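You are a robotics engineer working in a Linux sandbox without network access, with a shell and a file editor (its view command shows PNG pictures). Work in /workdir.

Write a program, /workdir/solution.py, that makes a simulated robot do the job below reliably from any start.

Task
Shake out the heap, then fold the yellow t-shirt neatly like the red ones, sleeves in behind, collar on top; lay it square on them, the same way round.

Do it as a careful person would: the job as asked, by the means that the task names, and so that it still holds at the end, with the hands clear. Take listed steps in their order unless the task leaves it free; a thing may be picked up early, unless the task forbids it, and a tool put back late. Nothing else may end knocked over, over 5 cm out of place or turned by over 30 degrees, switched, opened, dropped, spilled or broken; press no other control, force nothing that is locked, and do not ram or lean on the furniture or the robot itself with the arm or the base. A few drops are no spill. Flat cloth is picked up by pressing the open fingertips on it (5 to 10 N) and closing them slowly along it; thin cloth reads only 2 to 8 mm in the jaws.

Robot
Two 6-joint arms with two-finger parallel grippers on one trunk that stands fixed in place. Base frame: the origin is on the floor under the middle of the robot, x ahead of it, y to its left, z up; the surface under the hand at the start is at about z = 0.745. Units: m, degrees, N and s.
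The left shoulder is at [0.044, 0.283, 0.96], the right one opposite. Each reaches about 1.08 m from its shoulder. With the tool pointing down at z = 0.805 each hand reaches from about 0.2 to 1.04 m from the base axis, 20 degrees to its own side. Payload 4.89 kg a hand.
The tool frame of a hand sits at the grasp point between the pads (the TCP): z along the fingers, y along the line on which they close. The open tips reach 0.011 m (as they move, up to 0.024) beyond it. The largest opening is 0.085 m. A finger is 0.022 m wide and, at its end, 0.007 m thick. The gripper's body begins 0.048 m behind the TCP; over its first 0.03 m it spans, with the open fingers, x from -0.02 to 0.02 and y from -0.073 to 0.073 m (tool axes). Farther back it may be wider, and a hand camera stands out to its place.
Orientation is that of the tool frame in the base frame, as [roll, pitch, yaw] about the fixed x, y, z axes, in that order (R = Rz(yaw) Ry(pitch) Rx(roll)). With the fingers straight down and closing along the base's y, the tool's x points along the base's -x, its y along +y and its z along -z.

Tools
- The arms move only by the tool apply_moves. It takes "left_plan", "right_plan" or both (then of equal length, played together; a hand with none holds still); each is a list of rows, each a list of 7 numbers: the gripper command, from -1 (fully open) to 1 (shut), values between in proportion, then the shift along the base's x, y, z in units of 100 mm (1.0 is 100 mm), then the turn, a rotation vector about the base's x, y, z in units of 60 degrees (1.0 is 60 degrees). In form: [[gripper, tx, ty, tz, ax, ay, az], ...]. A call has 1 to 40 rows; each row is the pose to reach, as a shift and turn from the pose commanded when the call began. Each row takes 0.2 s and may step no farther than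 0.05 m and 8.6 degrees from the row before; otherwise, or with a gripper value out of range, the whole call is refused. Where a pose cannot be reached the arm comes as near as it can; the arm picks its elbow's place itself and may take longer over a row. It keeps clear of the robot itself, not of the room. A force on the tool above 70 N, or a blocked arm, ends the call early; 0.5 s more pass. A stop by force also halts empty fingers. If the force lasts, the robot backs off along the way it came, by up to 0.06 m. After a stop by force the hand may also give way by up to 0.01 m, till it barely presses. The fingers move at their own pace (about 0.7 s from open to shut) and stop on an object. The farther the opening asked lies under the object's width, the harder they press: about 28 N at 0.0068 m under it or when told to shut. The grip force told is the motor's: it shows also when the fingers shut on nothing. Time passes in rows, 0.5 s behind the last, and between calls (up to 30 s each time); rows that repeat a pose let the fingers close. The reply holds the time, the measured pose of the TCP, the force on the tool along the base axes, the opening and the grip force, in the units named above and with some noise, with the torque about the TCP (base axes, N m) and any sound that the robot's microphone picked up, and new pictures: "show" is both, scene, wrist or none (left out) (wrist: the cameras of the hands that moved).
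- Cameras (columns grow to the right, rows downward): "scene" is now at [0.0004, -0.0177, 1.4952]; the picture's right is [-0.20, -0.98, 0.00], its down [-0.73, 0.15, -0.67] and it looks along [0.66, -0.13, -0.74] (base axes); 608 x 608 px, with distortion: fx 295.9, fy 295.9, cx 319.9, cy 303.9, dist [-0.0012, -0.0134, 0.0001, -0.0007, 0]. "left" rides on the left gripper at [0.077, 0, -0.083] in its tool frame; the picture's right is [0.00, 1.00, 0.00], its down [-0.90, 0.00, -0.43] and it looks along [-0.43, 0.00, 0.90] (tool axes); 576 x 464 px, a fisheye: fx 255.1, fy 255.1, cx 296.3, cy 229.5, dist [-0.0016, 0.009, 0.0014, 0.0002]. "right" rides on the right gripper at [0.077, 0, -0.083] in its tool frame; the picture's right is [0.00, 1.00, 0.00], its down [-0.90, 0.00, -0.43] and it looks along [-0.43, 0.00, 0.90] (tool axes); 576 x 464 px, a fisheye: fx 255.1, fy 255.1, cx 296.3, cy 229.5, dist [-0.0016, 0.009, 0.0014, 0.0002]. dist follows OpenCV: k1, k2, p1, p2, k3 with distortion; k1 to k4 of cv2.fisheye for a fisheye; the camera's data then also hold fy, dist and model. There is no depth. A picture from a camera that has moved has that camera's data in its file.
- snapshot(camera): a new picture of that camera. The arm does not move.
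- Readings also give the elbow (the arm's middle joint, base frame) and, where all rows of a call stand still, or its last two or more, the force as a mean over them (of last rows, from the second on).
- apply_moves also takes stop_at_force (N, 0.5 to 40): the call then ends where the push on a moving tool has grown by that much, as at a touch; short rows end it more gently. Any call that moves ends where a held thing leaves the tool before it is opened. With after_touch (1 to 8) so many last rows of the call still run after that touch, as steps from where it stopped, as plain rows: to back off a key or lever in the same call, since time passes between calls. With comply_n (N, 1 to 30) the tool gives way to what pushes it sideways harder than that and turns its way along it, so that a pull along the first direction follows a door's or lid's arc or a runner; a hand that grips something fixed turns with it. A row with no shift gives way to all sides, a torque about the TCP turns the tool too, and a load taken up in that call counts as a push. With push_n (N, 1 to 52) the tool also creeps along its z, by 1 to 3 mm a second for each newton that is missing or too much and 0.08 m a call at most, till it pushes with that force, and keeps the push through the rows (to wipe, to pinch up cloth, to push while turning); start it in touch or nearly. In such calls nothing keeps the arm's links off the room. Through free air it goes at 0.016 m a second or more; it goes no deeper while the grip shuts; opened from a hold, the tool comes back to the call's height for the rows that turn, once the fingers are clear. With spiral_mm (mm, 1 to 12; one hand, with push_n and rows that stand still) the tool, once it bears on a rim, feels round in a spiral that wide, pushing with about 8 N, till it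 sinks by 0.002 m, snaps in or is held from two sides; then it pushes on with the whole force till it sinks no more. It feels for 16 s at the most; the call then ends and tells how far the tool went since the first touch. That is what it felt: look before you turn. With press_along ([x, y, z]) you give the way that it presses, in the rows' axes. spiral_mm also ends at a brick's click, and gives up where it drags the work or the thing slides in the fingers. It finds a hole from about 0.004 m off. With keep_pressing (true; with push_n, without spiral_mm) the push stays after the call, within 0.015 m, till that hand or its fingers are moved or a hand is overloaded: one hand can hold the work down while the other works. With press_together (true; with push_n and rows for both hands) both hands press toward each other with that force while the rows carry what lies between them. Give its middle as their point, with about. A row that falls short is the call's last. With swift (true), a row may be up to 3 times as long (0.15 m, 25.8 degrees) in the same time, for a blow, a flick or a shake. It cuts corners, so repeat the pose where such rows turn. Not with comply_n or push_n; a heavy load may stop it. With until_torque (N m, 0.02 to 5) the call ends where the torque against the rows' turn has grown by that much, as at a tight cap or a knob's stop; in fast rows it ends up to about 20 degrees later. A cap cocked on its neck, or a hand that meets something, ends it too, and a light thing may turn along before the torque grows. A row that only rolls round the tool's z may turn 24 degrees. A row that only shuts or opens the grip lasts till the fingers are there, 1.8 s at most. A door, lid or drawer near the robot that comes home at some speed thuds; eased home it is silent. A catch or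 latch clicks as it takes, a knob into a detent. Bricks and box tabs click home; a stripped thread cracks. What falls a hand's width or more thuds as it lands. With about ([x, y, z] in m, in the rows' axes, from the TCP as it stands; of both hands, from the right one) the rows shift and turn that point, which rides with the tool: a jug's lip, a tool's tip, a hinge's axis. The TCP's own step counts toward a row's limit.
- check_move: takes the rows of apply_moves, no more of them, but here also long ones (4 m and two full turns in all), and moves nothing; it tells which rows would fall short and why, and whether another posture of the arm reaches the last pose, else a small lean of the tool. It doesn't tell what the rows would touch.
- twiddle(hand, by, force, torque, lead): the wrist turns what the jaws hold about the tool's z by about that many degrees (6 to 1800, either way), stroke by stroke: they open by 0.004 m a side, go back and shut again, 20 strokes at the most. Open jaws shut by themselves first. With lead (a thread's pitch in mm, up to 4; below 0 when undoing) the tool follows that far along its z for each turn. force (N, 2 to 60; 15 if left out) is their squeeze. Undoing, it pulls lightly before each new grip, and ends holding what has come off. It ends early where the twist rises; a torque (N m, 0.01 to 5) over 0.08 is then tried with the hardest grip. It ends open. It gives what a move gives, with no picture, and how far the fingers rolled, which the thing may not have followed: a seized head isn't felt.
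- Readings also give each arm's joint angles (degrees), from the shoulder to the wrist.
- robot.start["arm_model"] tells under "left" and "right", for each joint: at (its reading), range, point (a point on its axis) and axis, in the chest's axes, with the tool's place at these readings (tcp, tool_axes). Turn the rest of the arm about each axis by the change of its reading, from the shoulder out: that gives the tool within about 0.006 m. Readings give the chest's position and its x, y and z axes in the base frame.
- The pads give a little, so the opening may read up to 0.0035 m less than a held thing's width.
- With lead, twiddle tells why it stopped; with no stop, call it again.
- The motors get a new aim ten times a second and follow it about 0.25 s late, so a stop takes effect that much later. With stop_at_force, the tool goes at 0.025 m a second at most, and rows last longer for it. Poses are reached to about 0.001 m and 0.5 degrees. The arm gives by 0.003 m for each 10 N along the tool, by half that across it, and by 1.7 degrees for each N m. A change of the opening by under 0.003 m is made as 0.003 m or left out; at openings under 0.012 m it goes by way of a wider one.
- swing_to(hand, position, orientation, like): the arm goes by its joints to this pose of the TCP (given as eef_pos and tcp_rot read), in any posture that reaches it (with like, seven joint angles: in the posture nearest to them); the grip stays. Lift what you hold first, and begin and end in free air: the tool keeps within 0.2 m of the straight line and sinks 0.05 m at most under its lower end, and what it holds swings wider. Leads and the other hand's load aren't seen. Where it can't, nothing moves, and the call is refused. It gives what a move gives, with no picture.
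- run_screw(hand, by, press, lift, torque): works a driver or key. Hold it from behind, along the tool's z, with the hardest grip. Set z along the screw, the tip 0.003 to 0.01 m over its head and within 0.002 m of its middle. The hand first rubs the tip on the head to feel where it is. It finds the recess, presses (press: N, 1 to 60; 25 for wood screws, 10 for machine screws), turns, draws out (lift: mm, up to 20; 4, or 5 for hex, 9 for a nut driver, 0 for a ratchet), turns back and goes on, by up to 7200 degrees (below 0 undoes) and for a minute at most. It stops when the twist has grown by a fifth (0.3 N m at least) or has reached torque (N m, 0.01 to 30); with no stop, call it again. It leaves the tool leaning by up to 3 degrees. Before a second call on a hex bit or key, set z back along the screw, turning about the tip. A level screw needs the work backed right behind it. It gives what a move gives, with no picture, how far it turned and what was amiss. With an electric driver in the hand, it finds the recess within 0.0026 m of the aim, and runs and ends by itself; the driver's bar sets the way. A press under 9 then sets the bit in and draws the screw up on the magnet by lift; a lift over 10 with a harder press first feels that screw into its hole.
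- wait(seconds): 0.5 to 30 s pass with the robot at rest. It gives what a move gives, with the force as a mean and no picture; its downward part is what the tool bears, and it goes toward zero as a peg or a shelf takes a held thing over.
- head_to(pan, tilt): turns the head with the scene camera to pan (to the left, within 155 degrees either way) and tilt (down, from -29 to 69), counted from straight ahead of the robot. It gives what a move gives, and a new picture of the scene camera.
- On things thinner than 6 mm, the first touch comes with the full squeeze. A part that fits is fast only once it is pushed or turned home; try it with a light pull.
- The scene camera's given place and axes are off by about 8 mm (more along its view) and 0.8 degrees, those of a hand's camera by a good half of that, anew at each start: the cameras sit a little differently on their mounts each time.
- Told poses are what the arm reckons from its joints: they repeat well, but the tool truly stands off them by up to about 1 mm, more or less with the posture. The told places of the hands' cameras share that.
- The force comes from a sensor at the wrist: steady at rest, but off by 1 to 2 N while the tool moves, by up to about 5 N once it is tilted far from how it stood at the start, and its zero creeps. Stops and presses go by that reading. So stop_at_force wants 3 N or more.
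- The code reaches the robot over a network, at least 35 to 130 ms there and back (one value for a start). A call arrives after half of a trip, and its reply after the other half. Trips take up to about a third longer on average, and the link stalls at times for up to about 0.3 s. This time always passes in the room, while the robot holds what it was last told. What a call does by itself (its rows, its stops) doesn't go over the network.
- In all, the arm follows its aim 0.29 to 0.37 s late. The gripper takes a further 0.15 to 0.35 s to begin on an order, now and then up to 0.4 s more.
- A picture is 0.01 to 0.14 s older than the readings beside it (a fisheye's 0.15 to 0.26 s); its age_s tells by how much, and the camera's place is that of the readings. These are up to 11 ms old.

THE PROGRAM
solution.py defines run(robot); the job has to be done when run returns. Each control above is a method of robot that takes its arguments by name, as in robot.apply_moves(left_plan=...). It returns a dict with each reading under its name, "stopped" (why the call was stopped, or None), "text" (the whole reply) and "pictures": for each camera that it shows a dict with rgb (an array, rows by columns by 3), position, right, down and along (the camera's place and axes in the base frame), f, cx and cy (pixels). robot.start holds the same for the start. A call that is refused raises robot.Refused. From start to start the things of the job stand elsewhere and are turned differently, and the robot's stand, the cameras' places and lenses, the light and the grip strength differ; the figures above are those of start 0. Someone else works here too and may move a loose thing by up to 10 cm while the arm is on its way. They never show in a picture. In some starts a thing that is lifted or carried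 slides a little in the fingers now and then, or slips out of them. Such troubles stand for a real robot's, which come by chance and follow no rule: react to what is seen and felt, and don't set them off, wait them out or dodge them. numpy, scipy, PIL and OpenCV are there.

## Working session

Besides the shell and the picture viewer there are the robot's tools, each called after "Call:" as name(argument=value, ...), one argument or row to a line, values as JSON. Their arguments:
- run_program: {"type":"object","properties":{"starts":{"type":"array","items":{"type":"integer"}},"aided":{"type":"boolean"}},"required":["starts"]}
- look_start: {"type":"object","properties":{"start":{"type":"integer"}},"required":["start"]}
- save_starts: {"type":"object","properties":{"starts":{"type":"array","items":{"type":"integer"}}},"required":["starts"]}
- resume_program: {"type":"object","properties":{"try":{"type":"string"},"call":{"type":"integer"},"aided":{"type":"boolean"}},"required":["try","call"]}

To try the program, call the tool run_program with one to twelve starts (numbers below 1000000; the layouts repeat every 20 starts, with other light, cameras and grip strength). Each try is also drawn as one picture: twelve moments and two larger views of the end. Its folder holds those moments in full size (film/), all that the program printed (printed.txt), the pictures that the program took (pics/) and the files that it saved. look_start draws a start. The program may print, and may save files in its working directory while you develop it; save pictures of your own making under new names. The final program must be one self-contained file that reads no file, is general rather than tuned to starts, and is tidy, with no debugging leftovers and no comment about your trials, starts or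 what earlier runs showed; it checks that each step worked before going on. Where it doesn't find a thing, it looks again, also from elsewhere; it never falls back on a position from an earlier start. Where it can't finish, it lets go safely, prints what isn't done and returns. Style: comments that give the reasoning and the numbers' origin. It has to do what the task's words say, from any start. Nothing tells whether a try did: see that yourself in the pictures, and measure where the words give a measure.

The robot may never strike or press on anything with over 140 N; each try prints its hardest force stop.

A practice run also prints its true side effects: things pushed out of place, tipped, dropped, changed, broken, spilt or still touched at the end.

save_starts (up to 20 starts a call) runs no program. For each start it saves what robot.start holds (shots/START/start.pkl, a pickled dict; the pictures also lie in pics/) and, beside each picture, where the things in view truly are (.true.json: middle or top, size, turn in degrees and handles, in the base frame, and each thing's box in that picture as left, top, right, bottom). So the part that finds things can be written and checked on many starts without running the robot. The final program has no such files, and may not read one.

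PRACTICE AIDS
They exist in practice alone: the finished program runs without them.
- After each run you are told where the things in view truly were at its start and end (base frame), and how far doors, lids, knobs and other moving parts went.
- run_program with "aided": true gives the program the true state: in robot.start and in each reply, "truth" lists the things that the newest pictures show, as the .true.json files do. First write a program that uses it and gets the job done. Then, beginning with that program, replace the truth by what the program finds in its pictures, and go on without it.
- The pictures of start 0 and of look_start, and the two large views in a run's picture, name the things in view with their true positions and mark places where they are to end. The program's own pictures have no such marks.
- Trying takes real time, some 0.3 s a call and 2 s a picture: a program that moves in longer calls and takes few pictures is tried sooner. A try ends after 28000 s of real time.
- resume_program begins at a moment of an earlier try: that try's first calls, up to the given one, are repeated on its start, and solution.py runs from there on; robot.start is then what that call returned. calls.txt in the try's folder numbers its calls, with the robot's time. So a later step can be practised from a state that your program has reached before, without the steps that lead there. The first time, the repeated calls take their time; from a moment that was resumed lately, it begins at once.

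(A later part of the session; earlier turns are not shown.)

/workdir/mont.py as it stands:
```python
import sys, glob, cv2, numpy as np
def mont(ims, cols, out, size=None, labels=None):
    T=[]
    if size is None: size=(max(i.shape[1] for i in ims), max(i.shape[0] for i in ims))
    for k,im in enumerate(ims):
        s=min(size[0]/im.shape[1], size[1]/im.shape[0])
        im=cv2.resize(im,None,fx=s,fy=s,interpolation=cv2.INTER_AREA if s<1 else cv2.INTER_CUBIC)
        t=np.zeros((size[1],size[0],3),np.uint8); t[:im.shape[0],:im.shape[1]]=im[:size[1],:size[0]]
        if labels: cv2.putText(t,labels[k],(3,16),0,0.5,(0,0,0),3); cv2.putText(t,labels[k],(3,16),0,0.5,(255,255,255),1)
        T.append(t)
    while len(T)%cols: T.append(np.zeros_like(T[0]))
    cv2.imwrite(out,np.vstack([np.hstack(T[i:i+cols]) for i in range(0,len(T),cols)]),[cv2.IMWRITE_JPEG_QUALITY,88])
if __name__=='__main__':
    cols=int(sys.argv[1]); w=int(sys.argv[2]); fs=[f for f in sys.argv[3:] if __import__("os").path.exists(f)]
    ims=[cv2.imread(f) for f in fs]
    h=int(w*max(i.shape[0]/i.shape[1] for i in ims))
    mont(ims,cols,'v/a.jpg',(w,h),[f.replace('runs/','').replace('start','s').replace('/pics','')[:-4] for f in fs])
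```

```bash
cd /workdir; sed -n 205,450p src/f_job.py
```

```text
        self.hands.go(self.hands.rising(["left"], TOP + 0.11) + [{"left": self.vantage("left", p, height, across)}], show="wrist")
        view = View(self.hands.picture("left"), p + 0.07 * self.table.v, half, 0.002, TOP + 0.004)
        dbg_view("left", view, view.shirt); dbg_truth(self.hands, "left")  #dbg
        return view

    def spread(self):
        """Stretches the shirt between the hands, shakes it, and lays it out toward the robot."""
        hands, table = self.hands, self.table
        across = {h: hands.now(h).across for h in HANDS}

        def held(u, height, gap):
            return abreast(self.site(u, -0.01), table.v, gap, TOP + height, across)

        gap = min(dist(hands.now("left").p, hands.now("right").p) - 0.03, 0.44)
        hands.go([held(0.27, 0.2, gap), held(0.28, 0.4, gap)])
        gap = hands.tauten(0.52)                   # the span of the sleeves
        note("gap", gap)  #dbg
        hands.shake(HANDS, -0.1 * table.u)
        # The hem comes down 0.4 m from the front edge, or nearer if the left hand could not take it there.
        nearer = np.clip(dist(self.site(0.4, -0.12), ARM_BASE["left"][:2]) - REACH + 0.015, 0, 0.05)
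        last = held(0.11 - nearer, 0.032, min(gap, 0.48))
        last["right"].p[2] = PILE_TOP + 0.02       # it may end over the pile's edge
        hands.go([held(0.38 - nearer, 0.36, gap), held(0.16 - nearer, 0.11, gap), last])

    # ---- laying flat

    def lay_flat(self):
        """Lays the shirt out by its hem; should it come face up, it is turned by its left sleeve."""
        for _ in range(3):
            view = self.look_at_shirt()
            hem = find_hem(view)
            if not hem:
                raise Spoilt("the hem does not show")
            self.lay_by_hem(view, *hem)
            view = self.look_at_shirt()
            if view.area(view.blue & view.shirt) < 0.001:
                return self.check_flat(view)
            cloth = view.xy[view.shirt]
            sleeve = cloth[self.table.uv(cloth)[:, 0] < self.table.uv(self.place)[0] - 0.05]
            self.unfold(view, self.tip_grasps(view, [(end_of(sleeve, -self.table.v), -self.table.v)]))
        raise Spoilt("the shirt keeps coming face up")

    def lay_steps(self, grasps, inward, hem_u):
        table, line = self.table, grasps["right"].p - grasps["left"].p
        gap, hang = np.linalg.norm(line) - 0.015, LENGTH - 0.015       # the pinches gather some cloth
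        laid = side(unit(self.site(0) - self.site(LENGTH)))

        def held(u, height):
            return abreast(self.site(u), laid, gap, TOP + height, {h: turned(g.across, angle(line, laid)) for h, g in grasps.items()})

        lift = abreast(grasps["left"].p + line / 2 + 0.02 * inward, unit(line), gap, TOP + 0.08, {h: g.across for h, g in grasps.items()})
        # The collar touches down near the table's front edge, but not nearer to the robot than the
        # arms can hold it; then the hands sink by as much as they advance.
        near = max(hem_u - hang, (0.24 - self.site(0)[0]) / table.u[0])
        return [lift, held(0.25, 0.28), held(0.22, hang + 0.06), held(near, hang + 0.03), held(near, hang),
                held(hem_u - 0.035, 0.037), held(hem_u, 0.007)]

    def lay_by_hem(self, view, a, b, inward):
        hands, table = self.hands, self.table
        if (b - a) @ table.v < 0:
            a, b = b, a
        line, opening = unit(b - a), self.opening(0.035)
        inset = opening / 2 - 0.003                # the outer finger stands on the cloth's very edge
        corners = {h: Grasp(corner - inset * out + 0.012 * inward, line, opening, [(out, inset), (-inward, 0.012)])
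                   for h, corner, out in (("left", a, -line), ("right", b, line))}
        # The hem goes as far back as the arms and the green heap behind it allow.
        green = table.uv(view.xy[opened(view.green, 3)])
        room = green[abs(green[:, 1] - table.uv(self.site(0))[1]) < WIDTH / 2 + 0.02, 0].min(initial=1.0)
        for hem_u in np.arange(np.clip(room - 0.03, 0.44, 0.49), 0.39, -0.015):
            grasps = hands.choose([corners], lambda grasps: self.lay_steps(grasps, inward, hem_u))[0]
            if hands.weigh(self.lay_steps(grasps, inward, hem_u)[-1:])[1] < 0.8:
                break
        note("  lay", room, hem_u)  #dbg
        hands.pinch(grasps)
        self.place = self.site(hem_u + 0.012 - LENGTH / 2)
        steps = self.lay_steps(grasps, inward, hem_u)
        hands.go(steps[:3])
        hands.shake(HANDS, -0.1 * table.u)
        hands.go(steps[3:])
        hands.lay_down({"left": at(-0.03 * table.v, -0.002), "right": at(0.03 * table.v, -0.002)}, 0.025)

    def check_flat(self, view):
        hem = find_hem(view)
        if not hem or hem[2] @ self.table.u > -0.9:
            raise Setback("the shirt has not come down flat")
        self.sheet = fit_sheet(view, Frame((hem[0] + hem[1]) / 2, hem[2]), 0.24)
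        note("flat", self.sheet.o, self.sheet.up, self.sheet.size, view.area(view.shirt))  #dbg
        if (abs(self.sheet.size[0] - WIDTH) > 0.03 or not self.at_full_length(self.sheet)
                or view.area(view.shirt) < 0.92 * self.sheet.size.prod()):
            raise Setback("the shirt has not come down flat")
        self.sheet = toward_neck(view, self.sheet)
        if (self.site(0.1) - self.sheet.at(0, SLEEVE_AT)) @ self.table.v > 0.025:      # it lands within 0.015 m as a rule
            raise Setback("a sleeve hangs far over the table's edge")

    def at_full_length(self, sheet):
        """What hangs over the table's front edge does not show from above."""
        return min(LENGTH, self.table.uv(sheet.o)[0]) - 0.03 < sheet.size[1] < LENGTH + 0.03

    # ---- folding

    def fold_left_side(self):
        """Where the right side lies too far for the left arm, this fold first draws the shirt leftward."""
        room = min(self.table.uv(self.sheet.at(-FOLD_AT_HEM, y))[1] for y in (0, SHOULDER_AT)) - 0.01
        for pull in np.linspace(0, max(room, 0), 5):
            drawn = Frame(self.sheet.at(-pull, 0), self.sheet.up)
            spots = [Grasp(drawn.at(x - 0.015, y), drawn.left, 0.035) for x, y in ((WIDTH / 2, 0.02), (SLEEVE_END, SLEEVE_AT))]
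            if self.hands.choose(either_hand(spots), lambda grasps: self.side_steps(drawn, 1, grasps))[1] < 1:
                break
        note("  pull", pull)  #dbg
        origin, hem = self.sheet.o, (self.sheet.at(0, 0.04), self.sheet.left)
        before = meet(find_side(self.look_at_shirt(), self.sheet, 1, 0.24), hem)
        view = self.fold_side(-1, pull)
        # The fold shifts and turns the shirt a little, as the collar and the side still open show.
        after = meet(find_side(view, self.sheet, 1, 0.24), hem)
        note("refit", (after - before) @ self.sheet.left + pull)  #dbg
        self.sheet = toward_neck(view, Frame(origin + after - before, self.sheet.up))

    def fold_right_side(self):
        self.fold_side(1)

    def side_grasps(self, view, k):
        """Grasps for what still lies beyond the fold line, at the hem and at the sleeve."""
        grasps, out, opening = [], k * self.sheet.left, self.opening(0.035)
        inset = opening / 2 - 0.003
        x, y = (self.sheet.xy(view.outline(view.shirt)) * [k, 1]).T
        hem_at = np.median(y[(x > 0.07) & (y < 0.03)].tolist() or [0]) + 0.02
        for height, line in ((hem_at, FOLD_AT_HEM), (SLEEVE_AT, FOLD_AT_SLEEVE)):
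            far = x[abs(y - height) < 0.008].max(initial=0)
            note("  side", k, height, far)  #dbg
            # A sleeve that hangs over the table's edge is taken where it still lies on the top.
            short = max(0, 0.008 - self.table.uv(self.sheet.at(k * far, height))[1])
            if far > line + 0.032:
                grasps.append(Grasp(self.sheet.at(k * (far - short - inset), height), out, opening, [] if short else [(out, inset)]))
        return grasps

    def fold_side(self, k, pull=0.0):
        """Folds a side in at the hem and at the sleeve: with both hands at once, if they can."""
        hands, out = self.hands, k * self.sheet.left

        def then(grasps):
            return self.side_steps(self.sheet, k, grasps, pull * (len(grasps) == 2))

        for _ in range(5):
            view = self.look_at_shirt()
            spots, strain = self.side_grasps(view, k), np.inf
            if not spots:
                return view
            if len(spots) == 2:
                grasps, strain = hands.choose(either_hand(spots), then)
            if strain > TOO_STRAINED:
                grasps = hands.choose([{h: spots[0]} for h in HANDS], then)[0]
                hands.go([{h: self.parked(h) for h in HANDS if h not in grasps}])
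            hands.pinch(grasps)
            hands.go(then(grasps), step=0.03)
            if len(grasps) == 2:
                self.sheet.o, self.place, pull = self.sheet.o + pull * out, self.place + pull * out, 0.0
            # Only the hem is stroked flat; on the thick sleeve the fingers would drag the collar along.
            hands.lay_down({h: at(-0.04 * out, -0.002) if self.sheet.xy(g.p)[1] < LENGTH / 2 else at(-0.01 * out, 0.003)
                            for h, g in grasps.items()}, 0.02)
        raise Spoilt("a side does not stay folded")

    def side_steps(self, sheet, k, grasps, pull=0.0):
        """Outward by `pull`, then half a circle about the fold line, flattened by a fifth so that
        the cloth stays slack. The hem's corner ends 0.006 m farther up, so that it cannot peep out."""
        steps = [{} for _ in range(7)]
        for h, g in grasps.items():
            x, y = sheet.xy(g.p)
            line, up = (FOLD_AT_SLEEVE + k * SLIDE, 0) if y > LENGTH / 2 else (FOLD_AT_HEM + k * SLIDE, 0.006)
            radius = max(k * x - g.opening / 2 * abs(g.across @ sheet.left) - line, 0.012)
            for step, t in zip(steps, np.arange(7) / 6):
                out = line + radius * np.cos(np.pi * t) + 0.006 * t if t else k * x
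                height = max(0.008, 0.002 + 0.012 * t + 0.8 * radius * np.sin(np.pi * t))
                step[h] = Goal(at(sheet.at(k * (pull + out), y + t * up), TOP + height), g.across)
        return steps if pull else steps[1:]

    def look_at_strip(self):
        view = self.look_at_shirt()
        strip = fit_sheet(view, self.sheet, LENGTH - 0.07)
        x, y = strip.xy(view.outline(view.shirt)).T
        widths = np.array([np.ptp(x[abs(y - height) < 0.01]) for height in np.linspace(0.025, strip.size[1] - 0.06, 8)])
        note("strip", strip.o, strip.up, strip.size, widths, abs(x).max())  #dbg
        # Only what no packet could come of is given up here; the packet itself is checked closely.
        if abs(widths - 0.2).max() > 0.045 or not self.at_full_length(strip):
            raise Spoilt("the sides are not folded in straight")
        self.sheet = strip
        return view

    def fold_in_half(self):
        hands = self.hands
        view = self.look_at_strip()
        room = min(self.table.uv(self.sheet.at(x, SHOULDER_AT))[0] for x in (-0.09, 0.09))
        if room < 0.01:                            # the outer fingers need the table under them
            self.tug(0.03 - room)
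            view = self.look_at_strip()
        strip, opening = self.sheet, self.opening(0.04)
        shoulders = corner_grasps(strip, view.outline(view.shirt), 1, opening, opening / 2, TOP + 0.001)
        grasps = hands.choose(either_hand(shoulders), lambda grasps: self.half_steps(grasps, 0.07)[3:])[0]
        hands.pinch(grasps)
        # Fingers that have to lean far to reach the hem would scoop the shoulder up as they leave.
        for pull in (0, 0.035, 0.07, 0.105):
            steps = self.half_steps(grasps, pull)
            keys, strain, _ = hands.weigh(steps)
            if strain < 1 and max(np.linalg.norm(goal.lean) for goal in keys[-1].values()) < 26:
                break
        note("  pull", pull, strain, [g.lean for g in keys[-1].values()])  #dbg
        self.place = strip.at(0, pull + LENGTH / 4)
        hands.go(steps[:6], step=0.035, show="wrist")
        shift = self.hem_offset(strip, pull, np.mean([strip.xy(g.p)[0] for g in grasps.values()]))
        for step, h in itertools.product(steps[6:], HANDS):
            step[h].p[:2] += shift
        hands.go(steps[6:], step=0.03)
        hands.lay_down({h: at(-0.04 * strip.up, 0) for h in HANDS}, 0.022)

    def hem_offset(self, strip, y, x):
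        """How far the middle of the hem lies from where it is expected, as both hands now see it."""
        beyond, aside = [], []
        for k, h in zip((-1, 1), HANDS):
            cam = self.hands.picture(h)
            hems = [find_edge(cam, strip.at(k * off, y), -strip.up, 0.06) for off in (0.015, 0.045, 0.075)]
            beyond += [far for far, bare in hems if bare]
            far, bare = find_edge(cam, strip.at(k * strip.size[0] / 2, y + 0.06), k * strip.left, 0.04)
            aside.append(k * far if bare else 0)
            dbg_aim(cam, strip.at(k * 0.07, y + 0.05), TOP, name="hem"); note("  hem", [(f and round(f, 3), bool(b)) for f, b in hems], far, bare, x)  #dbg
        return (np.mean(aside) - x) * strip.left - np.median(beyond or [0]) * strip.up

    def tug(self, far):
        """Draws the folded strip back by the middle of its hem."""
        back = -self.sheet.up
        grasps = self.hands.choose([{"right": Grasp(self.sheet.at(0, 0.015), back, 0.036, [(back, 0.015)])}])[0]
        self.hands.pinch(grasps)
        self.hands.go([{"right": self.hands.moved("right", at(t * far * back, z))} for t, z in ((0.2, 0.012), (1, 0.007))], step=0.02)
        self.hands.lay_down({"right": at(0.03 * back, 0)}, 0.025)
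        self.sheet.o = self.sheet.o + far * back
        self.place = self.place + far * back

    def half_steps(self, grasps, pull):
        """The shoulders go up, over, and down on the hem. Where that lies too far for the arms,
        they first go back and higher, which draws the whole strip nearer by `pull`; its sag
        swallows another 0.4 of that."""
        steps = [{} for _ in range(8)]
        for h, g in grasps.items():
            x, y = self.sheet.xy(g.p)
            start, end = y - g.opening / 2 + 1.4 * pull, g.opening + SHORT_OF_HEM + pull
            radius = (start - end) / 2
            for step, a in zip(steps, np.radians([20, 45, 70, 90, 110, 135, 160, 180])):
                along = end + radius * (1 + np.cos(a))
```

```bash
cd /workdir; W=170 sh show.sh 034 "STEP|SETBACK" 74 79 61 80 64 68 63 136 | cut -c1-150; cat show.sh seq.py m1.py
```

```text
== 74
STEP survey 0.0
STEP shake_out 14.2
STEP lay_flat 78.7
STEP fold_left_side 113.8
STEP fold_right_side 136.4
STEP fold_in_half 162.9
STEP carry 181.7
STEP square_up 215.0
STEP pat_flat 220.4
SETBACK pat_flat Spoilt('forced')
STEP shake_out 254.3
STEP lay_flat 422.1
SETBACK lay_flat Setback("a sleeve hangs far over the table's edge")
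STEP lay_flat 457.4
SETBACK lay_flat Setback("a sleeve hangs far over the table's edge")
STEP lay_flat 495.4
SETBACK lay_flat Setback("a sleeve hangs far over the table's edge")
STEP shake_out 529.9
== 79
STEP survey 0.0
STEP shake_out 14.4
STEP lay_flat 79.3
STEP fold_left_side 114.1
STEP fold_right_side 141.1
STEP fold_in_half 161.1
SETBACK fold_in_half Setback('the cloth slipped out of the fingers')
STEP fold_in_half 180.2
STEP carry 224.5
STEP square_up 262.0
STEP pat_flat 267.1
SETBACK pat_flat Spoilt('the shirt is not folded neatly')
STEP shake_out 302.8
STEP lay_flat 473.1
SETBACK lay_flat Setback("a sleeve hangs far over the table's edge")
STEP lay_flat 506.3
SETBACK lay_flat Setback("a sleeve hangs far over the table's edge")
STEP lay_flat 543.5
SETBACK lay_flat Setback("a sleeve hangs far over the table's edge")
STEP shake_out 580.2
STEP lay_flat 712.5
== 61
STEP survey 0.0
STEP shake_out 14.9
STEP lay_flat 76.4
STEP fold_left_side 108.2
STEP fold_right_side 129.6
STEP fold_in_half 152.5
SETBACK fold_in_half Setback('the cloth slipped out of the fingers')
STEP fold_in_half 175.1
SETBACK fold_in_half Spoilt('the sides are not folded in straight')
STEP shake_out 181.7
STEP lay_flat 300.2
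STEP fold_left_side 334.2
STEP fold_right_side 361.5
STEP fold_in_half 385.7
SETBACK fold_in_half Setback('a pinch caught no cloth')
STEP fold_in_half 406.4
SETBACK fold_in_half Spoilt('forced')
STEP shake_out 435.8
STEP lay_flat 624.5
SETBACK lay_flat Setback("a sleeve hangs far over the table's edge")
STEP lay_flat 658.3
STEP fold_left_side 694.7
STEP fold_right_side 719.6
== 80
STEP survey 0.0
STEP shake_out 15.1
STEP lay_flat 74.7
STEP fold_left_side 105.6
STEP fold_right_side 126.4
SETBACK fold_right_side Spoilt('forced')
STEP shake_out 151.2
STEP lay_flat 292.7
STEP fold_left_side 328.3
STEP fold_right_side 351.4
STEP fold_in_half 373.3
SETBACK fold_in_half Setback('a pinch caught no cloth')
STEP fold_in_half 392.9
STEP carry 415.7
STEP square_up 449.0
STEP pat_flat 453.8
== 64
STEP survey 0.0
STEP shake_out 15.4
STEP lay_flat 74.7
STEP fold_left_side 104.5
SETBACK fold_left_side Spoilt('forced')
STEP shake_out 129.3
SETBACK shake_out Setback('the cloth slipped out of the fingers')
STEP shake_out 187.2
STEP lay_flat 558.4
SETBACK lay_flat Spoilt('the hem does not show')
STEP shake_out 566.1
== 68
STEP survey 0.0
STEP shake_out 14.6
STEP lay_flat 77.7
STEP fold_left_side 111.8
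STEP fold_right_side 133.9
STEP fold_in_half 157.2
STEP carry 180.1
STEP square_up 216.3
STEP pat_flat 221.7
SETBACK pat_flat Spoilt('forced')
STEP shake_out 257.1
STEP lay_flat 652.1
== 63
STEP survey 0.0
STEP shake_out 13.8
STEP lay_flat 72.1
STEP fold_left_side 101.8
STEP fold_right_side 124.0
STEP fold_in_half 149.5
STEP carry 172.0
STEP square_up 207.8
STEP pat_flat 214.1
SETBACK pat_flat Spoilt('forced')
STEP shake_out 247.9
STEP lay_flat 392.5
SETBACK lay_flat Setback('the shirt has not come down flat')
STEP lay_flat 426.6
SETBACK lay_flat Spoilt('the hem does not show')
STEP shake_out 431.2
STEP lay_flat 622.4
SETBACK lay_flat Setback('the cloth slipped out of the fingers')
STEP lay_flat 641.6
SETBACK lay_flat Spoilt('the hem does not show')
STEP shake_out 646.1
STEP lay_flat 724.6
== 136
STEP survey 0.0
STEP shake_out 15.8
STEP lay_flat 77.5
STEP fold_left_side 106.6
STEP fold_right_side 136.7
STEP fold_in_half 165.2
STEP carry 185.7
STEP square_up 219.9
SETBACK square_up Setback('the pinch has not taken all the layers')
STEP square_up 242.8
SETBACK square_up Setback('the pinch has not taken all the layers')
STEP square_up 297.2
STEP pat_flat 330.1
SETBACK pat_flat Spoilt('forced')
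STEP shake_out 368.3
STEP lay_flat 537.1
SETBACK lay_flat Setback('the shirt has not come down flat')
STEP lay_flat 578.9
SETBACK lay_flat Setback('the cloth is not where it was')
STEP lay_flat 586.5
SETBACK lay_flat Setback('the shirt has not come down flat')
STEP shake_out 624.9
SETBACK shake_out Setback('the cloth slipped out of the fingers')
STEP shake_out 650.1
STEP lay_flat 715.9
# usage: show.sh RUN "regex" starts...
r=$1; p=$2; shift; shift
for s in "$@"; do echo "== $s"; grep -E "$p" runs/${r}_start$s/log.txt | cut -c1-${W:-150}; done
import glob,cv2,re,sys,numpy as np
from mont import mont
ims=[];L=[]
run,pat=sys.argv[1],sys.argv[2]
for s in sys.argv[3:]:
    s,first=s.split(':'); first=int(first)
    fs=sorted(glob.glob(f'runs/{run}_start{s}/d*.png'),key=lambda f:int(f.split('/d')[1].split('_')[0]))
    for f in fs:
        n=int(f.split('/d')[1].split('_')[0]); im=cv2.imread(f); m=im.shape[0]
        if n>=first and re.search(pat,f.split('/')[-1]) and m>400:
            ims.append(im[int(m*.08):int(m*.85),int(m*.1):int(m*.9)]); L.append(f[14:-4])
mont(ims,8,'v/a.jpg',(240,230),L)
import sys,glob,cv2
from mont import mont
run=sys.argv[1]; names=sys.argv[2].split(','); ims=[];L=[]
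for s in sys.argv[4:]:
    fs=sorted(glob.glob(f'runs/{run}_start{s}/d*.png'),key=lambda f:int(f.split('/d')[1].split('_')[0]))
    for n in names:
        n,k=n.split(':') if ':' in n else (n,0)
        c=[f for f in fs if f.endswith('_'+n+'.png')]
        f=c[int(k)] if len(c)>max(int(k),-int(k)-1) else fs[0]
        im=cv2.imread(f); m=im.shape[0]; c=int(m*(1-float(sys.argv[3]))/2); ims.append(im[c:m-c,c:m-c]); L.append(f.split('start')[1][:-4])
w=min(400,1900//len(names)); mont(ims,len(names),'v/a.jpg',(w,w),L)
```

```bash
cd /workdir; cat src/d_move.py; grep -n "" runs/034_start79/log.txt | awk -F: '1' | sed -n '/STEP fold_in_half 161/,/STEP carry/p' | cut -c1-260
```

```text
# ---------------------------------------------------------------------------------------- moving

SHUT, OPEN = 0.0, 0.085
EMPTY = 0.001              # shut jaws read under this; the thinnest pinch of cloth reads 0.002


class Arms:
    """Moves the fingertips through goals, and watches that they get there and keep the cloth."""

    def __init__(self, robot):
        self.robot, self.reply, self.table = robot, robot.start, None
        self.aim = {h: self.measured(h) for h in HANDS}
        self.width = {h: self.reply[h + "_gripper_width"] for h in HANDS}
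        self.holding = set()
        self.cast = {name: colour_cast(cam) for name, cam in self.reply["pictures"].items()}

    def picture(self, name, reply=None):
        return dict((reply or self.reply)["pictures"][name], cast=self.cast[name])

    def measured(self, hand):
        return np.array(self.reply[hand + "_eef_pos"]), Rot.from_euler("xyz", self.reply[hand + "_tcp_rot"], degrees=True)

    def now(self, hand):
        """The pose last commanded, as a Goal."""
        tcp, turn = self.aim[hand]
        z = turn.apply(Z)
        lean = unit(z[:2]) * np.degrees(np.arccos(np.clip(-z[2], -1, 1)))
        upright = Rot.from_rotvec([-lean[1], lean[0], 0], degrees=True) * turn
        return Goal(tcp + TIP * z, upright.apply([0, 1, 0])[:2], None, lean)

    def moved(self, hand, shift, width=None):
        now = self.now(hand)
        return Goal(now.p + shift, now.across, width, now.lean, give=20)

    def lift_force(self, hand):
        return self.reply[hand + "_wrist_force"][2]

    def has_cloth(self, hand):
        return self.reply[hand + "_gripper_width"] > EMPTY

    def send(self, rows, **options):
        """Plays rows {hand: [(TCP, orientation, opening)]}, at most 40 to a call."""
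        for first in range(0, len(next(iter(rows.values()))), 40):
            part = {h: rows[h][first:first + 40] for h in rows}
            plans = {h + "_plan": [[float(np.clip(1 - 2 * width / OPEN, -1, 1)), *((tcp - self.aim[h][0]) * 10).tolist(),
                                    *((turn * self.aim[h][1].inv()).as_rotvec(degrees=True) / 60).tolist()]
                                   for tcp, turn, width in part[h]] for h in part}
            try:
                self.reply = self.robot.apply_moves(**plans, **options)
            except self.robot.Refused as refusal:
                raise Setback(f"a move was refused: {refusal}")
            stopped, short = self.reply["stopped"], False
            for h in part:
                tcp, turn, self.width[h] = part[h][-1]
                reached = self.measured(h)
                off = dist(tcp, reached[0]) > 0.015 or (reached[1] * turn.inv()).magnitude() > 0.1
                self.aim[h] = reached if stopped or off else (tcp, turn)
                short |= off
            dbg_move(self, part, short)  #dbg
            lost = {h for h in self.holding if not self.has_cloth(h)}
            if lost:
                self.holding -= lost
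                raise Setback("the cloth slipped out of the fingers")
            if stopped and "as much as was asked" in stopped:       # the touch that was felt for
                return
            if stopped or short:
                raise Setback(stopped or "an arm fell short of its pose")

    def run(self, keys, step=0.045, **options):
        """Goes in straight lines through keys [{hand: Goal}], leaning just as they say."""
        hands = list(keys[0])
        rows, width, before = {h: [] for h in hands}, dict(self.width), {h: self.now(h) for h in hands}
        for key in keys:
            yaw = {h: angle(before[h].across, key[h].across) for h in hands}
            # A row may step 0.05 m and 8.6 degrees.
            n = int(np.ceil(max(max(1, dist(key[h].p, before[h].p) / step,
                                    (abs(np.degrees(yaw[h])) + dist(key[h].lean, before[h].lean)) / 8) for h in hands)))
            for h in hands:
                a, b = before[h], key[h]
                width[h] = width[h] if b.width is None else b.width
                for t in np.arange(1, n + 1) / n:
                    turn = tool(turned(a.across, t * yaw[h]), a.lean + t * (b.lean - a.lean))
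                    rows[h].append((a.p + t * (b.p - a.p) - TIP * turn.apply(Z), turn, width[h]))
            before = key
        self.send(rows, **options)

    def yaw_between(self, hand, a, b):
        """The turn from goal a to goal b, taken the way round that the last joint's range allows."""
        rolls = [posture(hand, g.p, tool(g.across, g.lean), self.table)[2][0] for g in (a, b)]
        yaw = angle(a.across, b.across)
        return yaw + 2 * np.pi * np.round((np.radians(rolls[1] - rolls[0]) - yaw) / (2 * np.pi))

    def standing(self, hands):
        return [posture(h, self.now(h).p, self.aim[h][1], self.table)[1] for h in hands]

    def weigh(self, steps):
        """For steps [{hand: Goal}] on their own: the keys, the worst strain and the mean cost."""
        keys, strains, costs = [], [], []
        standing = self.standing(self.holding - set(steps[0]))     # an empty hand can make way
        for goals in steps:
            leans, strain, cost = best_leans(goals, self.table, standing, keys[-1] if keys else {})
            keys.append({h: Goal(g.p, g.across, g.width, leans[h]) for h, g in goals.items()})
            strains.append(strain)
            costs.append(strain + cost)
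        return keys, max(strains), np.mean(costs)

    def go(self, steps, **options):
        """Goes through the steps, choosing the leans anew every 0.12 m or 50 degrees on the way."""
        hands = list(steps[0])
        standing = self.standing(set(HANDS) - set(hands))
        keys = [{h: self.now(h) for h in hands}]
        worst = 0  #dbg
        for goals in steps:
            before = keys[-1]
            yaw = {h: self.yaw_between(h, before[h], goals[h]) for h in hands}
            n = 1 + int(max(max(dist(goals[h].p, before[h].p) / 0.12, abs(yaw[h]) / 0.9) for h in hands))
            last = best_leans(goals, self.table, standing, {})[0] if n > 1 else None
            between = [{h: Goal(a.p + t * (goals[h].p - a.p), turned(a.across, t * yaw[h]), goals[h].width,
                                a.lean + t * (last[h] - a.lean)) for h, a in before.items()} for t in np.arange(1, n) / n]
            for part in between + [goals]:
                leans = best_leans(part, self.table, standing, keys[-1])[0]
                worst = max(worst, dbg_strain(self, part, leans, standing))  #dbg
                keys.append({h: Goal(g.p, g.across, g.width, leans[h]) for h, g in part.items()})
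        if worst > 0.6: note("   strain", float(worst), len(keys), dbg_terms(self, keys[1:]))  #dbg
        self.run(keys[1:], **options)

    def shift(self, shifts, width=None, **options):
        self.run([{h: self.moved(h, d, width) for h, d in shifts.items()}], **options)

    def rising(self, hands, z):
        """The step, if one is needed, that takes the hands straight up to z."""
        lacking = {h: max(0, z - self.now(h).p[2]) for h in hands}
        return [{h: self.moved(h, lacking[h] * Z) for h in hands}] if max(lacking.values()) > 0.02 else []

    def release(self, hands, opening=0.03):
        """Near the table, leaning fingers rise as they open, or the lower one would dig in."""
        self.holding -= set(hands)
        self.shift({h: self.now(h).dip(opening) * (self.now(h).p[2] < PILE_TOP) * Z for h in hands}, opening)

    def shake(self, hands, stroke):
        """Two swift strokes to and fro; each turning pose is repeated so that it isn't cut."""
        self.send({h: [(self.aim[h][0] + k * at(stroke, 0), self.aim[h][1], SHUT) for k in (1, 1, 0, 0, 1, 1, 0, 0, 0)]
                   for h in hands}, swift=True)


107:STEP fold_in_half 161.1
108:TRUTH fold_in_half open 0.5 top 0.791 [[0.927, -0.08, 0.758], [0.93, -0.142, 0.761], [0.587, -0.148, 0.757], [0.602, -0.074, 0.755]] [0.463, -0.112, 0.747] box [[0.464, -0.031, 0.754], [0.468, -0.195, 0.749], [0.934, -0.213, 0.75], [0.936, -0.015, 0.756]]
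109:strip [0.937, -0.115] [-1.0, -0.003] [0.187, 0.486] [0.194, 0.198, 0.198, 0.196, 0.186, 0.18, 0.176, 0.172] 0.101
110:  choice 0.105 0.0 ['left', 'right'] {} skew 0.0
111:   mv58 t=165.4 r=773 12 ('l', [0.4763, -0.0482, 0.8441], [0, 0], [-0.8, 0.2, -0.2], 0.04) ('r', [0.4851, -0.1862, 0.8437], [0, 5], [0.5, 0.4, 0.7], 0.0396)   RED [0.693, -0.485]
112:  aim [-0.005, -0.005]
113:  aim [-0.002, 0.001]
114:   mv59 t=166.5 r=774 2 ('l', [0.4718, -0.0532, 0.7989], [0, 0], [-1.0, 0.3, 0.7], 0.04) ('r', [0.4835, -0.1855, 0.7996], [0, 5], [-0.1, 0.1, 1.0], 0.0396)   RED [0.693, -0.485]
115:   mv60 t=168.7 r=785 2 ('l', [0.4725, -0.0532, 0.7722], [0, 0], [-0.9, 0.0, 3.1], 0.04) ('r', [0.4838, -0.1854, 0.7724], [0, 5], [-0.7, 0.1, 3.0], 0.0396) stopped in row 2 (left hand): the force on the tool changed by as much as was asked; the commanded p
116:   mv61 t=169.5 r=792 1 ('l', [0.4725, -0.0532, 0.7718], [0, 0], [-1.0, 0.0, 5.0], 0.04) ('r', [0.4838, -0.1854, 0.7716], [0, 5], [-0.6, 0.1, 4.3], 0.0396)   RED [0.693, -0.485]
117:   mv62 t=175.2 r=845 1 ('l', [0.4728, -0.0535, 0.7734], [0, 0], [0.8, 0.9, 7.1], 0.0012) ('r', [0.4842, -0.1852, 0.7732], [0, 5], [1.4, 0.4, 7.5], 0.004)   RED [0.693, -0.485]
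118:  pull 0 0.004 [array([ 11.3137085, -11.3137085]), array([0., 0.])]
119:   mv63 t=176.6 r=859 14 ('l', [0.5268, -0.0528, 0.8469], [0, 0], [-0.5, 0.2, 0.1], 0.0008) ('r', [0.5359, -0.1857, 0.8451], [0, 8], [-0.9, -0.3, 0.3], 0.0032) stopped in row 4 (left hand): the held thing left the tool; the commanded pose is now the measur
120:SETBACK fold_in_half Setback('the cloth slipped out of the fingers')
121:   mv64 t=177.5 r=865 1 ('r', [0.5356, -0.1857, 0.8083], [0, 8], [-0.8, 0.1, 1.1], 0.0032)   RED [0.693, -0.485]
122:   mv65 t=178.9 r=872 1 ('l', [0.5271, -0.0528, 0.8465], [0, 0], [-0.7, 0.0, -0.2], 0.0408) ('r', [0.536, -0.1856, 0.8092], [0, 8], [-0.3, 0.3, 0.6], 0.04)   RED [0.693, -0.485]
123:   mv66 t=180.2 r=880 3 ('l', [0.5268, -0.0521, 0.9297], [0, 0], [-0.1, -0.5, -0.8], 0.0408) ('r', [0.5364, -0.1858, 0.9288], [0, 8], [-0.5, 0.3, 0.1], 0.04)   RED [0.693, -0.485]
124:STEP fold_in_half 180.2
125:   mv67 t=184.0 r=886 15 ('l', [0.6005, 0.2393, 1.0934], [0, 0], [-0.7, 0.0, -0.3], 0.0852) ('r', [0.8046, -0.1288, 1.1433], [8, 0], [-0.3, 0.1, 0.0], 0.0852)  
126:   mv68 t=185.1 r=888 2 ('l', [0.6007, 0.2387, 1.0933], [0, 0], [-1.0, 0.0, 0.0], 0.0852) ('r', [0.7558, -0.132, 1.1427], [6, 2], [-0.4, 0.3, 0.4], 0.0852)  
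127:   mv69 t=186.2 r=890 1 ('l', [0.6005, 0.2386, 1.0934], [0, 0], [-0.5, 0.1, 0.7], 0.0852) ('r', [0.7454, -0.118, 1.1434], [0, 0], [0.2, -0.3, 0.7], 0.0852)  
128:TRUTH fold_in_half open 0.5 top 0.789 [[0.916, -0.079, 0.758], [0.92, -0.142, 0.761], [0.578, -0.154, 0.758], [0.592, -0.077, 0.755]] [0.461, -0.13, 0.747] box [[0.452, -0.049, 0.75], [0.477, -0.213, 0.749], [0.924, -0.213, 0.751], [0.924, -0.014, 0.756]]
129:strip [0.926, -0.111] [-1.0, -0.024] [0.188, 0.481] [0.196, 0.199, 0.198, 0.196, 0.186, 0.18, 0.176, 0.178] 0.101
130:  choice 0.218 0.064 ['right'] {} skew 0.0
131:   mv70 t=190.0 r=893 15 ('r', [0.9113, -0.1179, 0.8422], [0, 16], [-0.6, 0.2, 0.7], 0.0364)   RED [0.693, -0.485]
132:  aim [0.001, 0.0]
133:   mv71 t=191.0 r=894 1 ('r', [0.9123, -0.1165, 0.7996], [0, 15], [-1.3, 0.1, 0.0], 0.0364)   RED [0.693, -0.485]
134:   mv72 t=192.9 r=898 2 ('r', [0.9124, -0.1173, 0.7717], [0, 15], [-1.7, -0.1, 4.7], 0.0364)   RED [0.693, -0.485]
135:   mv73 t=195.6 r=915 1 ('r', [0.9131, -0.1173, 0.7727], [0, 15], [-1.5, -0.3, 6.4], 0.0032)   RED [0.693, -0.485]
136:   mv74 t=196.8 r=924 3 ('r', [0.9291, -0.1149, 0.7769], [11, 11], [-1.0, 0.2, 0.3], 0.0032)   RED [0.693, -0.485]
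137:   mv75 t=198.3 r=931 1 ('r', [0.9286, -0.115, 0.7819], [11, 11], [-0.2, 1.0, 0.1], 0.0252)   RED [0.693, -0.485]
138:   mv76 t=199.6 r=939 3 ('r', [0.9796, -0.1144, 0.7955], [22, 12], [-0.6, 1.3, 0.5], 0.0252)  
139:   mv77 t=203.9 r=950 18 ('l', [0.6005, 0.2385, 1.0934], [0, 0], [-1.1, -0.1, -0.2], 0.0852) ('r', [0.7659, -0.1172, 1.1437], [0, 0], [-0.2, -0.2, 0.3], 0.0852)  
140:TRUTH fold_in_half open 0.5 top 0.789 [[0.953, -0.073, 0.763], [0.958, -0.144, 0.769], [0.608, -0.157, 0.758], [0.623, -0.08, 0.755]] [0.486, -0.125, 0.747] box [[0.484, -0.044, 0.751], [0.495, -0.209, 0.75], [0.962, -0.206, 0.747], [0.956, -0.013, 0.75]]
141:strip [0.96, -0.112] [-0.999, -0.035] [0.185, 0.485] [0.192, 0.198, 0.195, 0.194, 0.186, 0.178, 0.175, 0.172] 0.1
142:  choice 0.106 0.0 ['left', 'right'] {} skew 0.0
143:   mv78 t=208.8 r=957 16 ('l', [0.5037, -0.0598, 0.8447], [0, 0], [-1.1, 0.2, 0.6], 0.0451) ('r', [0.5081, -0.1977, 0.8445], [0, 5], [-0.9, 0.2, 0.8], 0.0451)   RED [0.693, -0.485]
144:  aim [-0.003, -0.0]
145:  aim [0.005, 0.001]
146:   mv79 t=210.0 r=959 2 ('l', [0.501, -0.0605, 0.7994], [0, 0], [-0.2, -0.5, 0.5], 0.0451) ('r', [0.5133, -0.1961, 0.8], [0, 5], [-0.6, 0.3, 0.7], 0.0451)   RED [0.693, -0.485]
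147:   mv80 t=211.9 r=966 2 ('l', [0.5012, -0.0607, 0.7712], [0, 0], [-0.9, 0.4, 4.7], 0.0456) ('r', [0.5136, -0.196, 0.7709], [0, 5], [-0.8, 0.0, 3.2], 0.0451)   RED [0.693, -0.485]
148:   mv81 t=212.8 r=973 1 ('l', [0.5012, -0.0608, 0.7711], [0, 0], [-1.0, 0.8, 4.7], 0.0456) ('r', [0.5137, -0.196, 0.7705], [0, 5], [-1.2, 0.2, 5.2], 0.0456)   RED [0.693, -0.485]
149:   mv82 t=216.2 r=1013 1 ('l', [0.502, -0.0604, 0.7733], [0, 0], [-1.0, -0.2, 10.9], 0.0043) ('r', [0.5149, -0.1955, 0.7729], [0, 5], [1.1, -0.4, 9.7], 0.004)   RED [0.693, -0.485]
150:  pull 0 0.017 [array([ 11.3137085, -11.3137085]), array([0., 0.])]
151:   mv83 t=220.1 r=1060 14 ('l', [0.8378, -0.046, 0.8769], [6, -6], [-1.3, -0.4, 0.7], 0.0043) ('r', [0.8458, -0.1814, 0.8744], [0, 0], [-1.0, 0.4, 0.7], 0.004)   RED [0.693, -0.485]
152:  hem [(np.float64(-0.017), True), (np.float64(-0.017), True), (np.float64(-0.014), True)] 0.002 True -0.001
153:  hem [(np.float64(-0.016), True), (np.float64(-0.011), True), (np.float64(-0.01), True)] 0.005 True -0.001
154:   mv84 t=221.7 r=1084 4 ('l', [0.8751, -0.0444, 0.7889], [11, -11], [-0.7, -0.7, 2.2], 0.0043) ('r', [0.8848, -0.1833, 0.7894], [0, 0], [0.3, 0.6, 3.2], 0.004)   RED [0.693, -0.485]
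155:   mv85 t=223.2 r=1102 1 ('l', [0.875, -0.0443, 0.793], [11, -11], [-0.7, -0.4, 0.8], 0.0223) ('r', [0.884, -0.1832, 0.7881], [0, 0], [0.0, -0.5, 1.3], 0.0221)   RED [0.693, -0.485]
156:   mv86 t=224.5 r=1117 3 ('l', [0.935, -0.0421, 0.8063], [22, -12], [-0.5, 0.4, 0.0], 0.0223) ('r', [0.946, -0.1806, 0.8035], [8, 0], [-0.9, 0.3, 0.5], 0.0221)   RED [0.693, -0.485]
157:STEP carry 224.5
```

```bash
cd /workdir; sed -n '/STEP fold_in_half 152/,/STEP shake_out/p' runs/034_start61/log.txt | cut -c1-260;  sed -n '/STEP fold_in_half 385/,/STEP fold_in_half 406/p' runs/034_start61/log.txt | cut -c1-260; sed -n '/STEP fold_in_half 373/,/STEP fold_in_half 392/p' runs/034_start80/log.txt | cut -c1-260; ls runs/034_start61/d*.png | xargs -n1 basename | tr '\n' ' '
```

```text
STEP fold_in_half 152.5
TRUTH fold_in_half open 0.49 top 0.786 [[0.935, 0.05, 0.758], [0.933, -0.008, 0.758], [0.589, -0.013, 0.764], [0.613, 0.071, 0.765]] [0.472, -0.001, 0.747] box [[0.471, 0.082, 0.751], [0.484, -0.092, 0.756], [0.949, -0.08, 0.752], [0.941, 0.102, 0.747]]
strip [0.945, 0.01] [-1.0, -0.03] [0.191, 0.488] [0.188, 0.196, 0.204, 0.2, 0.192, 0.182, 0.182, 0.178] 0.102
  choice 0.104 0.0 ['left', 'right'] {} skew 0.0
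   mv57 t=158.0 r=724 16 ('l', [0.4811, 0.0664, 0.844], [0, 0], [0.4, 0.6, -0.5], 0.0397) ('r', [0.4933, -0.0776, 0.8441], [0, 5], [-0.3, -0.2, -0.1], 0.04)   RED [0.675, -0.451]
  aim [-0.006, -0.001]
  aim [0.005, 0.004]
   mv58 t=159.3 r=725 2 ('l', [0.4755, 0.0654, 0.8001], [0, 0], [0.3, 1.1, 0.5], 0.0397) ('r', [0.498, -0.0734, 0.8004], [0, 5], [-0.2, -0.3, -0.4], 0.04)   RED [0.675, -0.451]
   mv59 t=161.2 r=733 2 ('l', [0.4759, 0.0651, 0.7713], [0, 0], [-0.6, 0.8, 5.5], 0.0397) ('r', [0.4985, -0.0736, 0.7717], [0, 5], [-0.8, -0.1, 5.2], 0.04)   RED [0.675, -0.451]
   mv60 t=167.0 r=778 1 ('l', [0.4771, 0.0647, 0.7729], [0, 0], [1.2, 1.6, 7.0], 0.0016) ('r', [0.4991, -0.0734, 0.7735], [0, 5], [1.1, -0.3, 6.8], 0.0029)   RED [0.675, -0.451]
  pull 0 0.0 [array([8., 0.]), array([5.65685425, 5.65685425])]
   mv61 t=170.9 r=806 14 ('l', [0.8276, 0.0754, 0.8815], [0, 0], [0.1, 0.7, 0.1], 0.0) ('r', [0.8345, -0.0643, 0.8766], [0, 8], [-0.7, 0.1, -0.5], 0.0029)   RED [0.675, -0.451]
SETBACK fold_in_half Setback('the cloth slipped out of the fingers')
   mv62 t=172.1 r=815 2 ('r', [0.8353, -0.0641, 0.8083], [0, 8], [-0.5, 0.4, 0.3], 0.0029)   RED [0.675, -0.451]
   mv63 t=173.7 r=825 1 ('l', [0.8273, 0.0754, 0.8812], [0, 0], [-0.1, 0.4, -0.3], 0.04) ('r', [0.8351, -0.0641, 0.809], [0, 8], [-0.6, 0.4, 0.1], 0.0397)   RED [0.675, -0.451]
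   mv64 t=175.1 r=832 3 ('l', [0.8279, 0.0753, 0.9289], [0, 0], [-0.6, 0.6, -1.2], 0.04) ('r', [0.8347, -0.0645, 0.9285], [0, 8], [-0.2, -0.4, -0.5], 0.0397)   RED [0.675, -0.451]
STEP fold_in_half 175.1
   mv65 t=179.1 r=837 16 ('l', [0.5941, 0.3441, 1.0937], [0, 0], [-0.9, 0.7, -0.4], 0.0851) ('r', [0.7785, -0.0333, 1.1427], [11, 6], [-0.1, -0.3, -0.3], 0.0851)  
TRUTH fold_in_half open 0.31 top 0.807 [[0.925, 0.055, 0.758], [0.925, -0.004, 0.758], [0.776, -0.007, 0.758], [0.68, 0.03, 0.797]] [0.763, -0.096, 0.758] box [[0.663, 0.078, 0.77], [0.681, -0.1, 0.748], [0.937, -0.082, 0.752], [0.929, 0.107, 0.747]]
strip [0.939, 0.006] [-1.0, -0.011] [0.204, 0.282] [0.19, 0.192, 0.21, 0.22, 0.212, 0.206, 0.206, 0.218] 0.117
SETBACK fold_in_half Spoilt('the sides are not folded in straight')
   mv66 t=180.7 r=838 1 ('l', [0.5942, 0.3439, 1.0938], [0, 0], [-0.7, 0.8, -0.3], 0.04) ('r', [0.7779, -0.0336, 1.1429], [11, 6], [-0.1, -0.3, 0.1], 0.0403)  
   mv67 t=181.7 r=838 1 ('l', [0.5942, 0.3439, 1.0938], [0, 0], [-0.9, 0.3, -0.7], 0.04) ('r', [0.778, -0.0336, 1.1429], [11, 6], [-0.1, -0.2, 0.0], 0.0403)  
STEP shake_out 181.7
STEP fold_in_half 385.7
TRUTH fold_in_half open 0.47 top 0.786 [[0.946, 0.034, 0.776], [0.933, -0.044, 0.769], [0.581, -0.058, 0.772], [0.592, 0.011, 0.768]] [0.48, -0.019, 0.747] box [[0.477, 0.056, 0.748], [0.489, -0.11, 0.755], [0.956, -0.084, 0.747], [0.922, 0.071, 0.754]]
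strip [0.957, -0.013] [-1.0, -0.019] [0.184, 0.488] [0.172, 0.18, 0.194, 0.196, 0.186, 0.182, 0.176, 0.174] 0.098
  choice 0.104 0.0 ['left', 'right'] {} skew 0.0
   mv142 t=392.0 r=2299 16 ('l', [0.4893, 0.0467, 0.8448], [0, 0], [-0.3, 0.0, 0.3], 0.0406) ('r', [0.5014, -0.093, 0.8441], [0, 5], [-0.7, -0.5, 0.0], 0.0403)   RED [0.675, -0.451]
  aim [-0.008, -0.002]
  aim [0.003, 0.001]
   mv143 t=393.3 r=2300 2 ('l', [0.4813, 0.0449, 0.7994], [0, 0], [0.4, 0.9, 0.8], 0.0406) ('r', [0.5045, -0.0921, 0.7996], [0, 5], [-0.8, -0.1, -0.4], 0.0403)   RED [0.675, -0.451]
   mv144 t=395.2 r=2311 2 ('l', [0.4818, 0.0448, 0.7712], [0, 0], [-0.5, 1.1, 5.2], 0.0406) ('r', [0.5048, -0.0919, 0.7716], [0, 5], [-0.9, -0.5, 5.0], 0.0403)   RED [0.675, -0.451]
   mv145 t=401.0 r=2365 1 ('l', [0.4831, 0.0444, 0.7727], [0, 0], [1.4, 0.3, 7.7], 0.0) ('r', [0.5054, -0.0915, 0.7731], [0, 5], [1.3, 0.8, 6.5], 0.0045)   RED [0.675, -0.451]
SETBACK fold_in_half Setback('a pinch caught no cloth')
   mv146 t=402.2 r=2377 1 ('r', [0.5054, -0.0915, 0.7731], [0, 5], [1.1, 0.7, 6.5], 0.0045)   RED [0.675, -0.451]
   mv147 t=404.8 r=2405 1 ('l', [0.4832, 0.0442, 0.7739], [0, 0], [-0.8, 0.8, 0.5], 0.04) ('r', [0.5043, -0.0911, 0.7716], [0, 5], [-1.9, -0.4, 3.3], 0.04)   RED [0.675, -0.451]
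   mv148 t=406.4 r=2415 4 ('l', [0.4813, 0.0441, 0.9298], [0, 0], [-1.0, -0.3, -0.2], 0.04) ('r', [0.5045, -0.0918, 0.9289], [0, 5], [-0.8, 0.0, -0.7], 0.04)   RED [0.675, -0.451]
STEP fold_in_half 406.4
STEP fold_in_half 373.3
TRUTH fold_in_half open 0.5 top 0.786 [[0.833, -0.03, 0.758], [0.834, -0.122, 0.771], [0.451, -0.152, 0.757], [0.491, -0.067, 0.764]] [0.385, -0.115, 0.747] box [[0.381, -0.032, 0.75], [0.396, -0.206, 0.755], [0.843, -0.167, 0.754], [0.838, 0.0, 0.746]]
strip [0.84, -0.079] [-0.995, -0.103] [0.197, 0.473] [0.185, 0.197, 0.208, 0.208, 0.202, 0.196, 0.192, 0.185] 0.105
  choice 0.104 0.0 ['left', 'right'] {} skew 0.0
   mv149 t=378.2 r=2194 16 ('l', [0.3888, -0.0483, 0.8448], [0, 0], [0.3, 0.0, -1.0], 0.0405) ('r', [0.4082, -0.1981, 0.8435], [-1, 5], [0.0, 0.4, 0.0], 0.04)   RED [0.543, -0.503]
  aim [-0.004, -0.005]
  aim [0.0, 0.005]
   mv150 t=379.6 r=2195 2 ('l', [0.3848, -0.0535, 0.8002], [0, 0], [0.8, 0.1, -0.3], 0.0405) ('r', [0.4085, -0.1928, 0.7996], [-1, 5], [0.0, 0.6, 0.5], 0.04)   RED [0.543, -0.503]
   mv151 t=381.4 r=2204 2 ('l', [0.3847, -0.0536, 0.7713], [0, 0], [-1.0, 0.4, 4.9], 0.0405) ('r', [0.4093, -0.1928, 0.7716], [-1, 5], [-0.9, 0.5, 5.7], 0.0405)   RED [0.543, -0.503]
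   mv152 t=387.1 r=2268 1 ('l', [0.3857, -0.0537, 0.7726], [0, 0], [1.6, -0.8, 5.7], 0.0) ('r', [0.4106, -0.1928, 0.7733], [-1, 5], [2.2, 0.6, 10.4], 0.0064)   RED [0.543, -0.503]
SETBACK fold_in_half Setback('a pinch caught no cloth')
   mv153 t=387.9 r=2278 1 ('r', [0.4106, -0.1928, 0.7733], [-1, 5], [2.0, 0.9, 10.4], 0.0064)   RED [0.543, -0.503]
   mv154 t=390.6 r=2305 1 ('l', [0.3857, -0.0536, 0.7736], [0, 0], [-0.2, 0.0, -0.3], 0.04) ('r', [0.4089, -0.1931, 0.7717], [-1, 5], [-0.7, 0.8, 3.8], 0.0405)   RED [0.543, -0.503]
   mv155 t=392.9 r=2314 4 ('l', [0.3849, -0.0532, 0.9288], [0, 0], [0.3, -0.9, -0.7], 0.04) ('r', [0.4086, -0.1931, 0.9286], [-1, 5], [-0.3, 0.5, -0.4], 0.0405)   RED [0.543, -0.503]
STEP fold_in_half 392.9
d01_pile.png d02_pile.png d03_shake_out.png d04_aim.png d05_left.png d06_aim.png d07_left.png d08_shake_out.png d09_lay_flat.png d10_aim.png d11_aim.png d12_lay_flat.png d13_fold_left_side.png d14_fold_left_side.png d15_aim.png d16_aim.png d17_fold_left_side.png d18_fold_right_side.png d19_aim.png d20_aim.png d21_fold_right_side.png d22_fold_in_half.png d23_aim.png d24_aim.png d25_fold_in_half.png d26_shake_out.png d27_aim.png d28_left.png d29_aim.png d30_left.png d31_shake_out.png d32_aim.png d33_left.png d34_aim.png d35_left.png d36_shake_out.png d37_lay_flat.png d38_aim.png d39_aim.png d40_lay_flat.png d41_fold_left_side.png d42_fold_left_side.png d43_aim.png d44_aim.png d45_fold_left_side.png d46_fold_right_side.png d47_aim.png d48_aim.png d49_fold_right_side.png d50_fold_in_half.png d51_aim.png d52_aim.png d53_fold_in_half.png d54_aim.png d55_aim.png d56_hem.png d57_hem.png d58_shake_out.png d59_aim.png d60_left.png d61_left.png d62_aim.png d63_left.png d64_aim.png d65_shake_out.png d66_aim.png d67_left.png d68_aim.png d69_left.png d70_aim.png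 d71_shake_out.png d72_lay_flat.png d73_aim.png d74_aim.png d75_lay_flat.png d76_lay_flat.png d77_aim.png d78_aim.png d79_lay_flat.png d80_fold_left_side.png d81_fold_left_side.png d82_aim.png d83_aim.png d84_fold_left_side.png d85_fold_right_side.png d86_aim.png d87_aim.png 
```

```bash
cd /workdir; cat > sh_aim.py <<'EOF'
import sys,glob,cv2,re
from mont import mont
run=sys.argv[1]; ims=[];L=[]
for s in sys.argv[2:]:
    fs=sorted(glob.glob(f'runs/{run}_start{s}/d*.png'),key=lambda f:int(f.split('/d')[1].split('_')[0]))
    for i,f in enumerate(fs):
        if f.endswith('fold_in_half.png') and i+2<len(fs) and fs[i+1].endswith('aim.png') and fs[i+2].endswith('aim.png'):
            for g in fs[i+1:i+3]:
                im=cv2.imread(g); m=im.shape[0]; c=m//5
                ims.append(im[c:m-c,c:m-c]); L.append(g.split('start')[1][:-8])
mont(ims,6,'v/a.jpg',(300,300),L)
EOF
python3 sh_aim.py 034 79 61 80 74 68; grep -h -A12 "STEP fold_in_half" runs/03[2-4]_start*/log.txt | grep -E "mv.* 1 \('l'.*\('r'" | grep -oE "\], 0\.00[0-9]*\) \('r'.*\], 0\.0[0-9]*\)|\], 0\.0\) \('r'.*\], 0\.0[0-9]*\)" | sed -E "s/\], ([0-9.]+)\) \('r'.*\], ([0-9.]+)\)/\1 \2/" | tr '\n' ';'
```

```text
0.0065 0.004;0.0036 0.005;0.0036 0.0065;0.0059 0.0063;0.005 0.004;0.0044 0.0047;0.0024 0.0048;0.0029 0.0048;0.0026 0.0036;0.0025 0.004;0.0031 0.0041;0.0032 0.0053;0.0033 0.0043;0.0036 0.0068;0.006 0.004;0.0056 0.004;0.0042 0.0057;0.0036 0.0025;0.0052 0.0056;0.0044 0.006;0.0041 0.0041;0.0021 0.0065;0.0029 0.0065;0.004 0.0036;0.0016 0.0029;0.0 0.0045;0.0029 0.0064;0.0031 0.0041;0.0029 0.0041;0.0065 0.0049;0.0042 0.0061;0.0035 0.004;0.0012 0.004;0.0 0.0064;0.0048 0.0068;
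```

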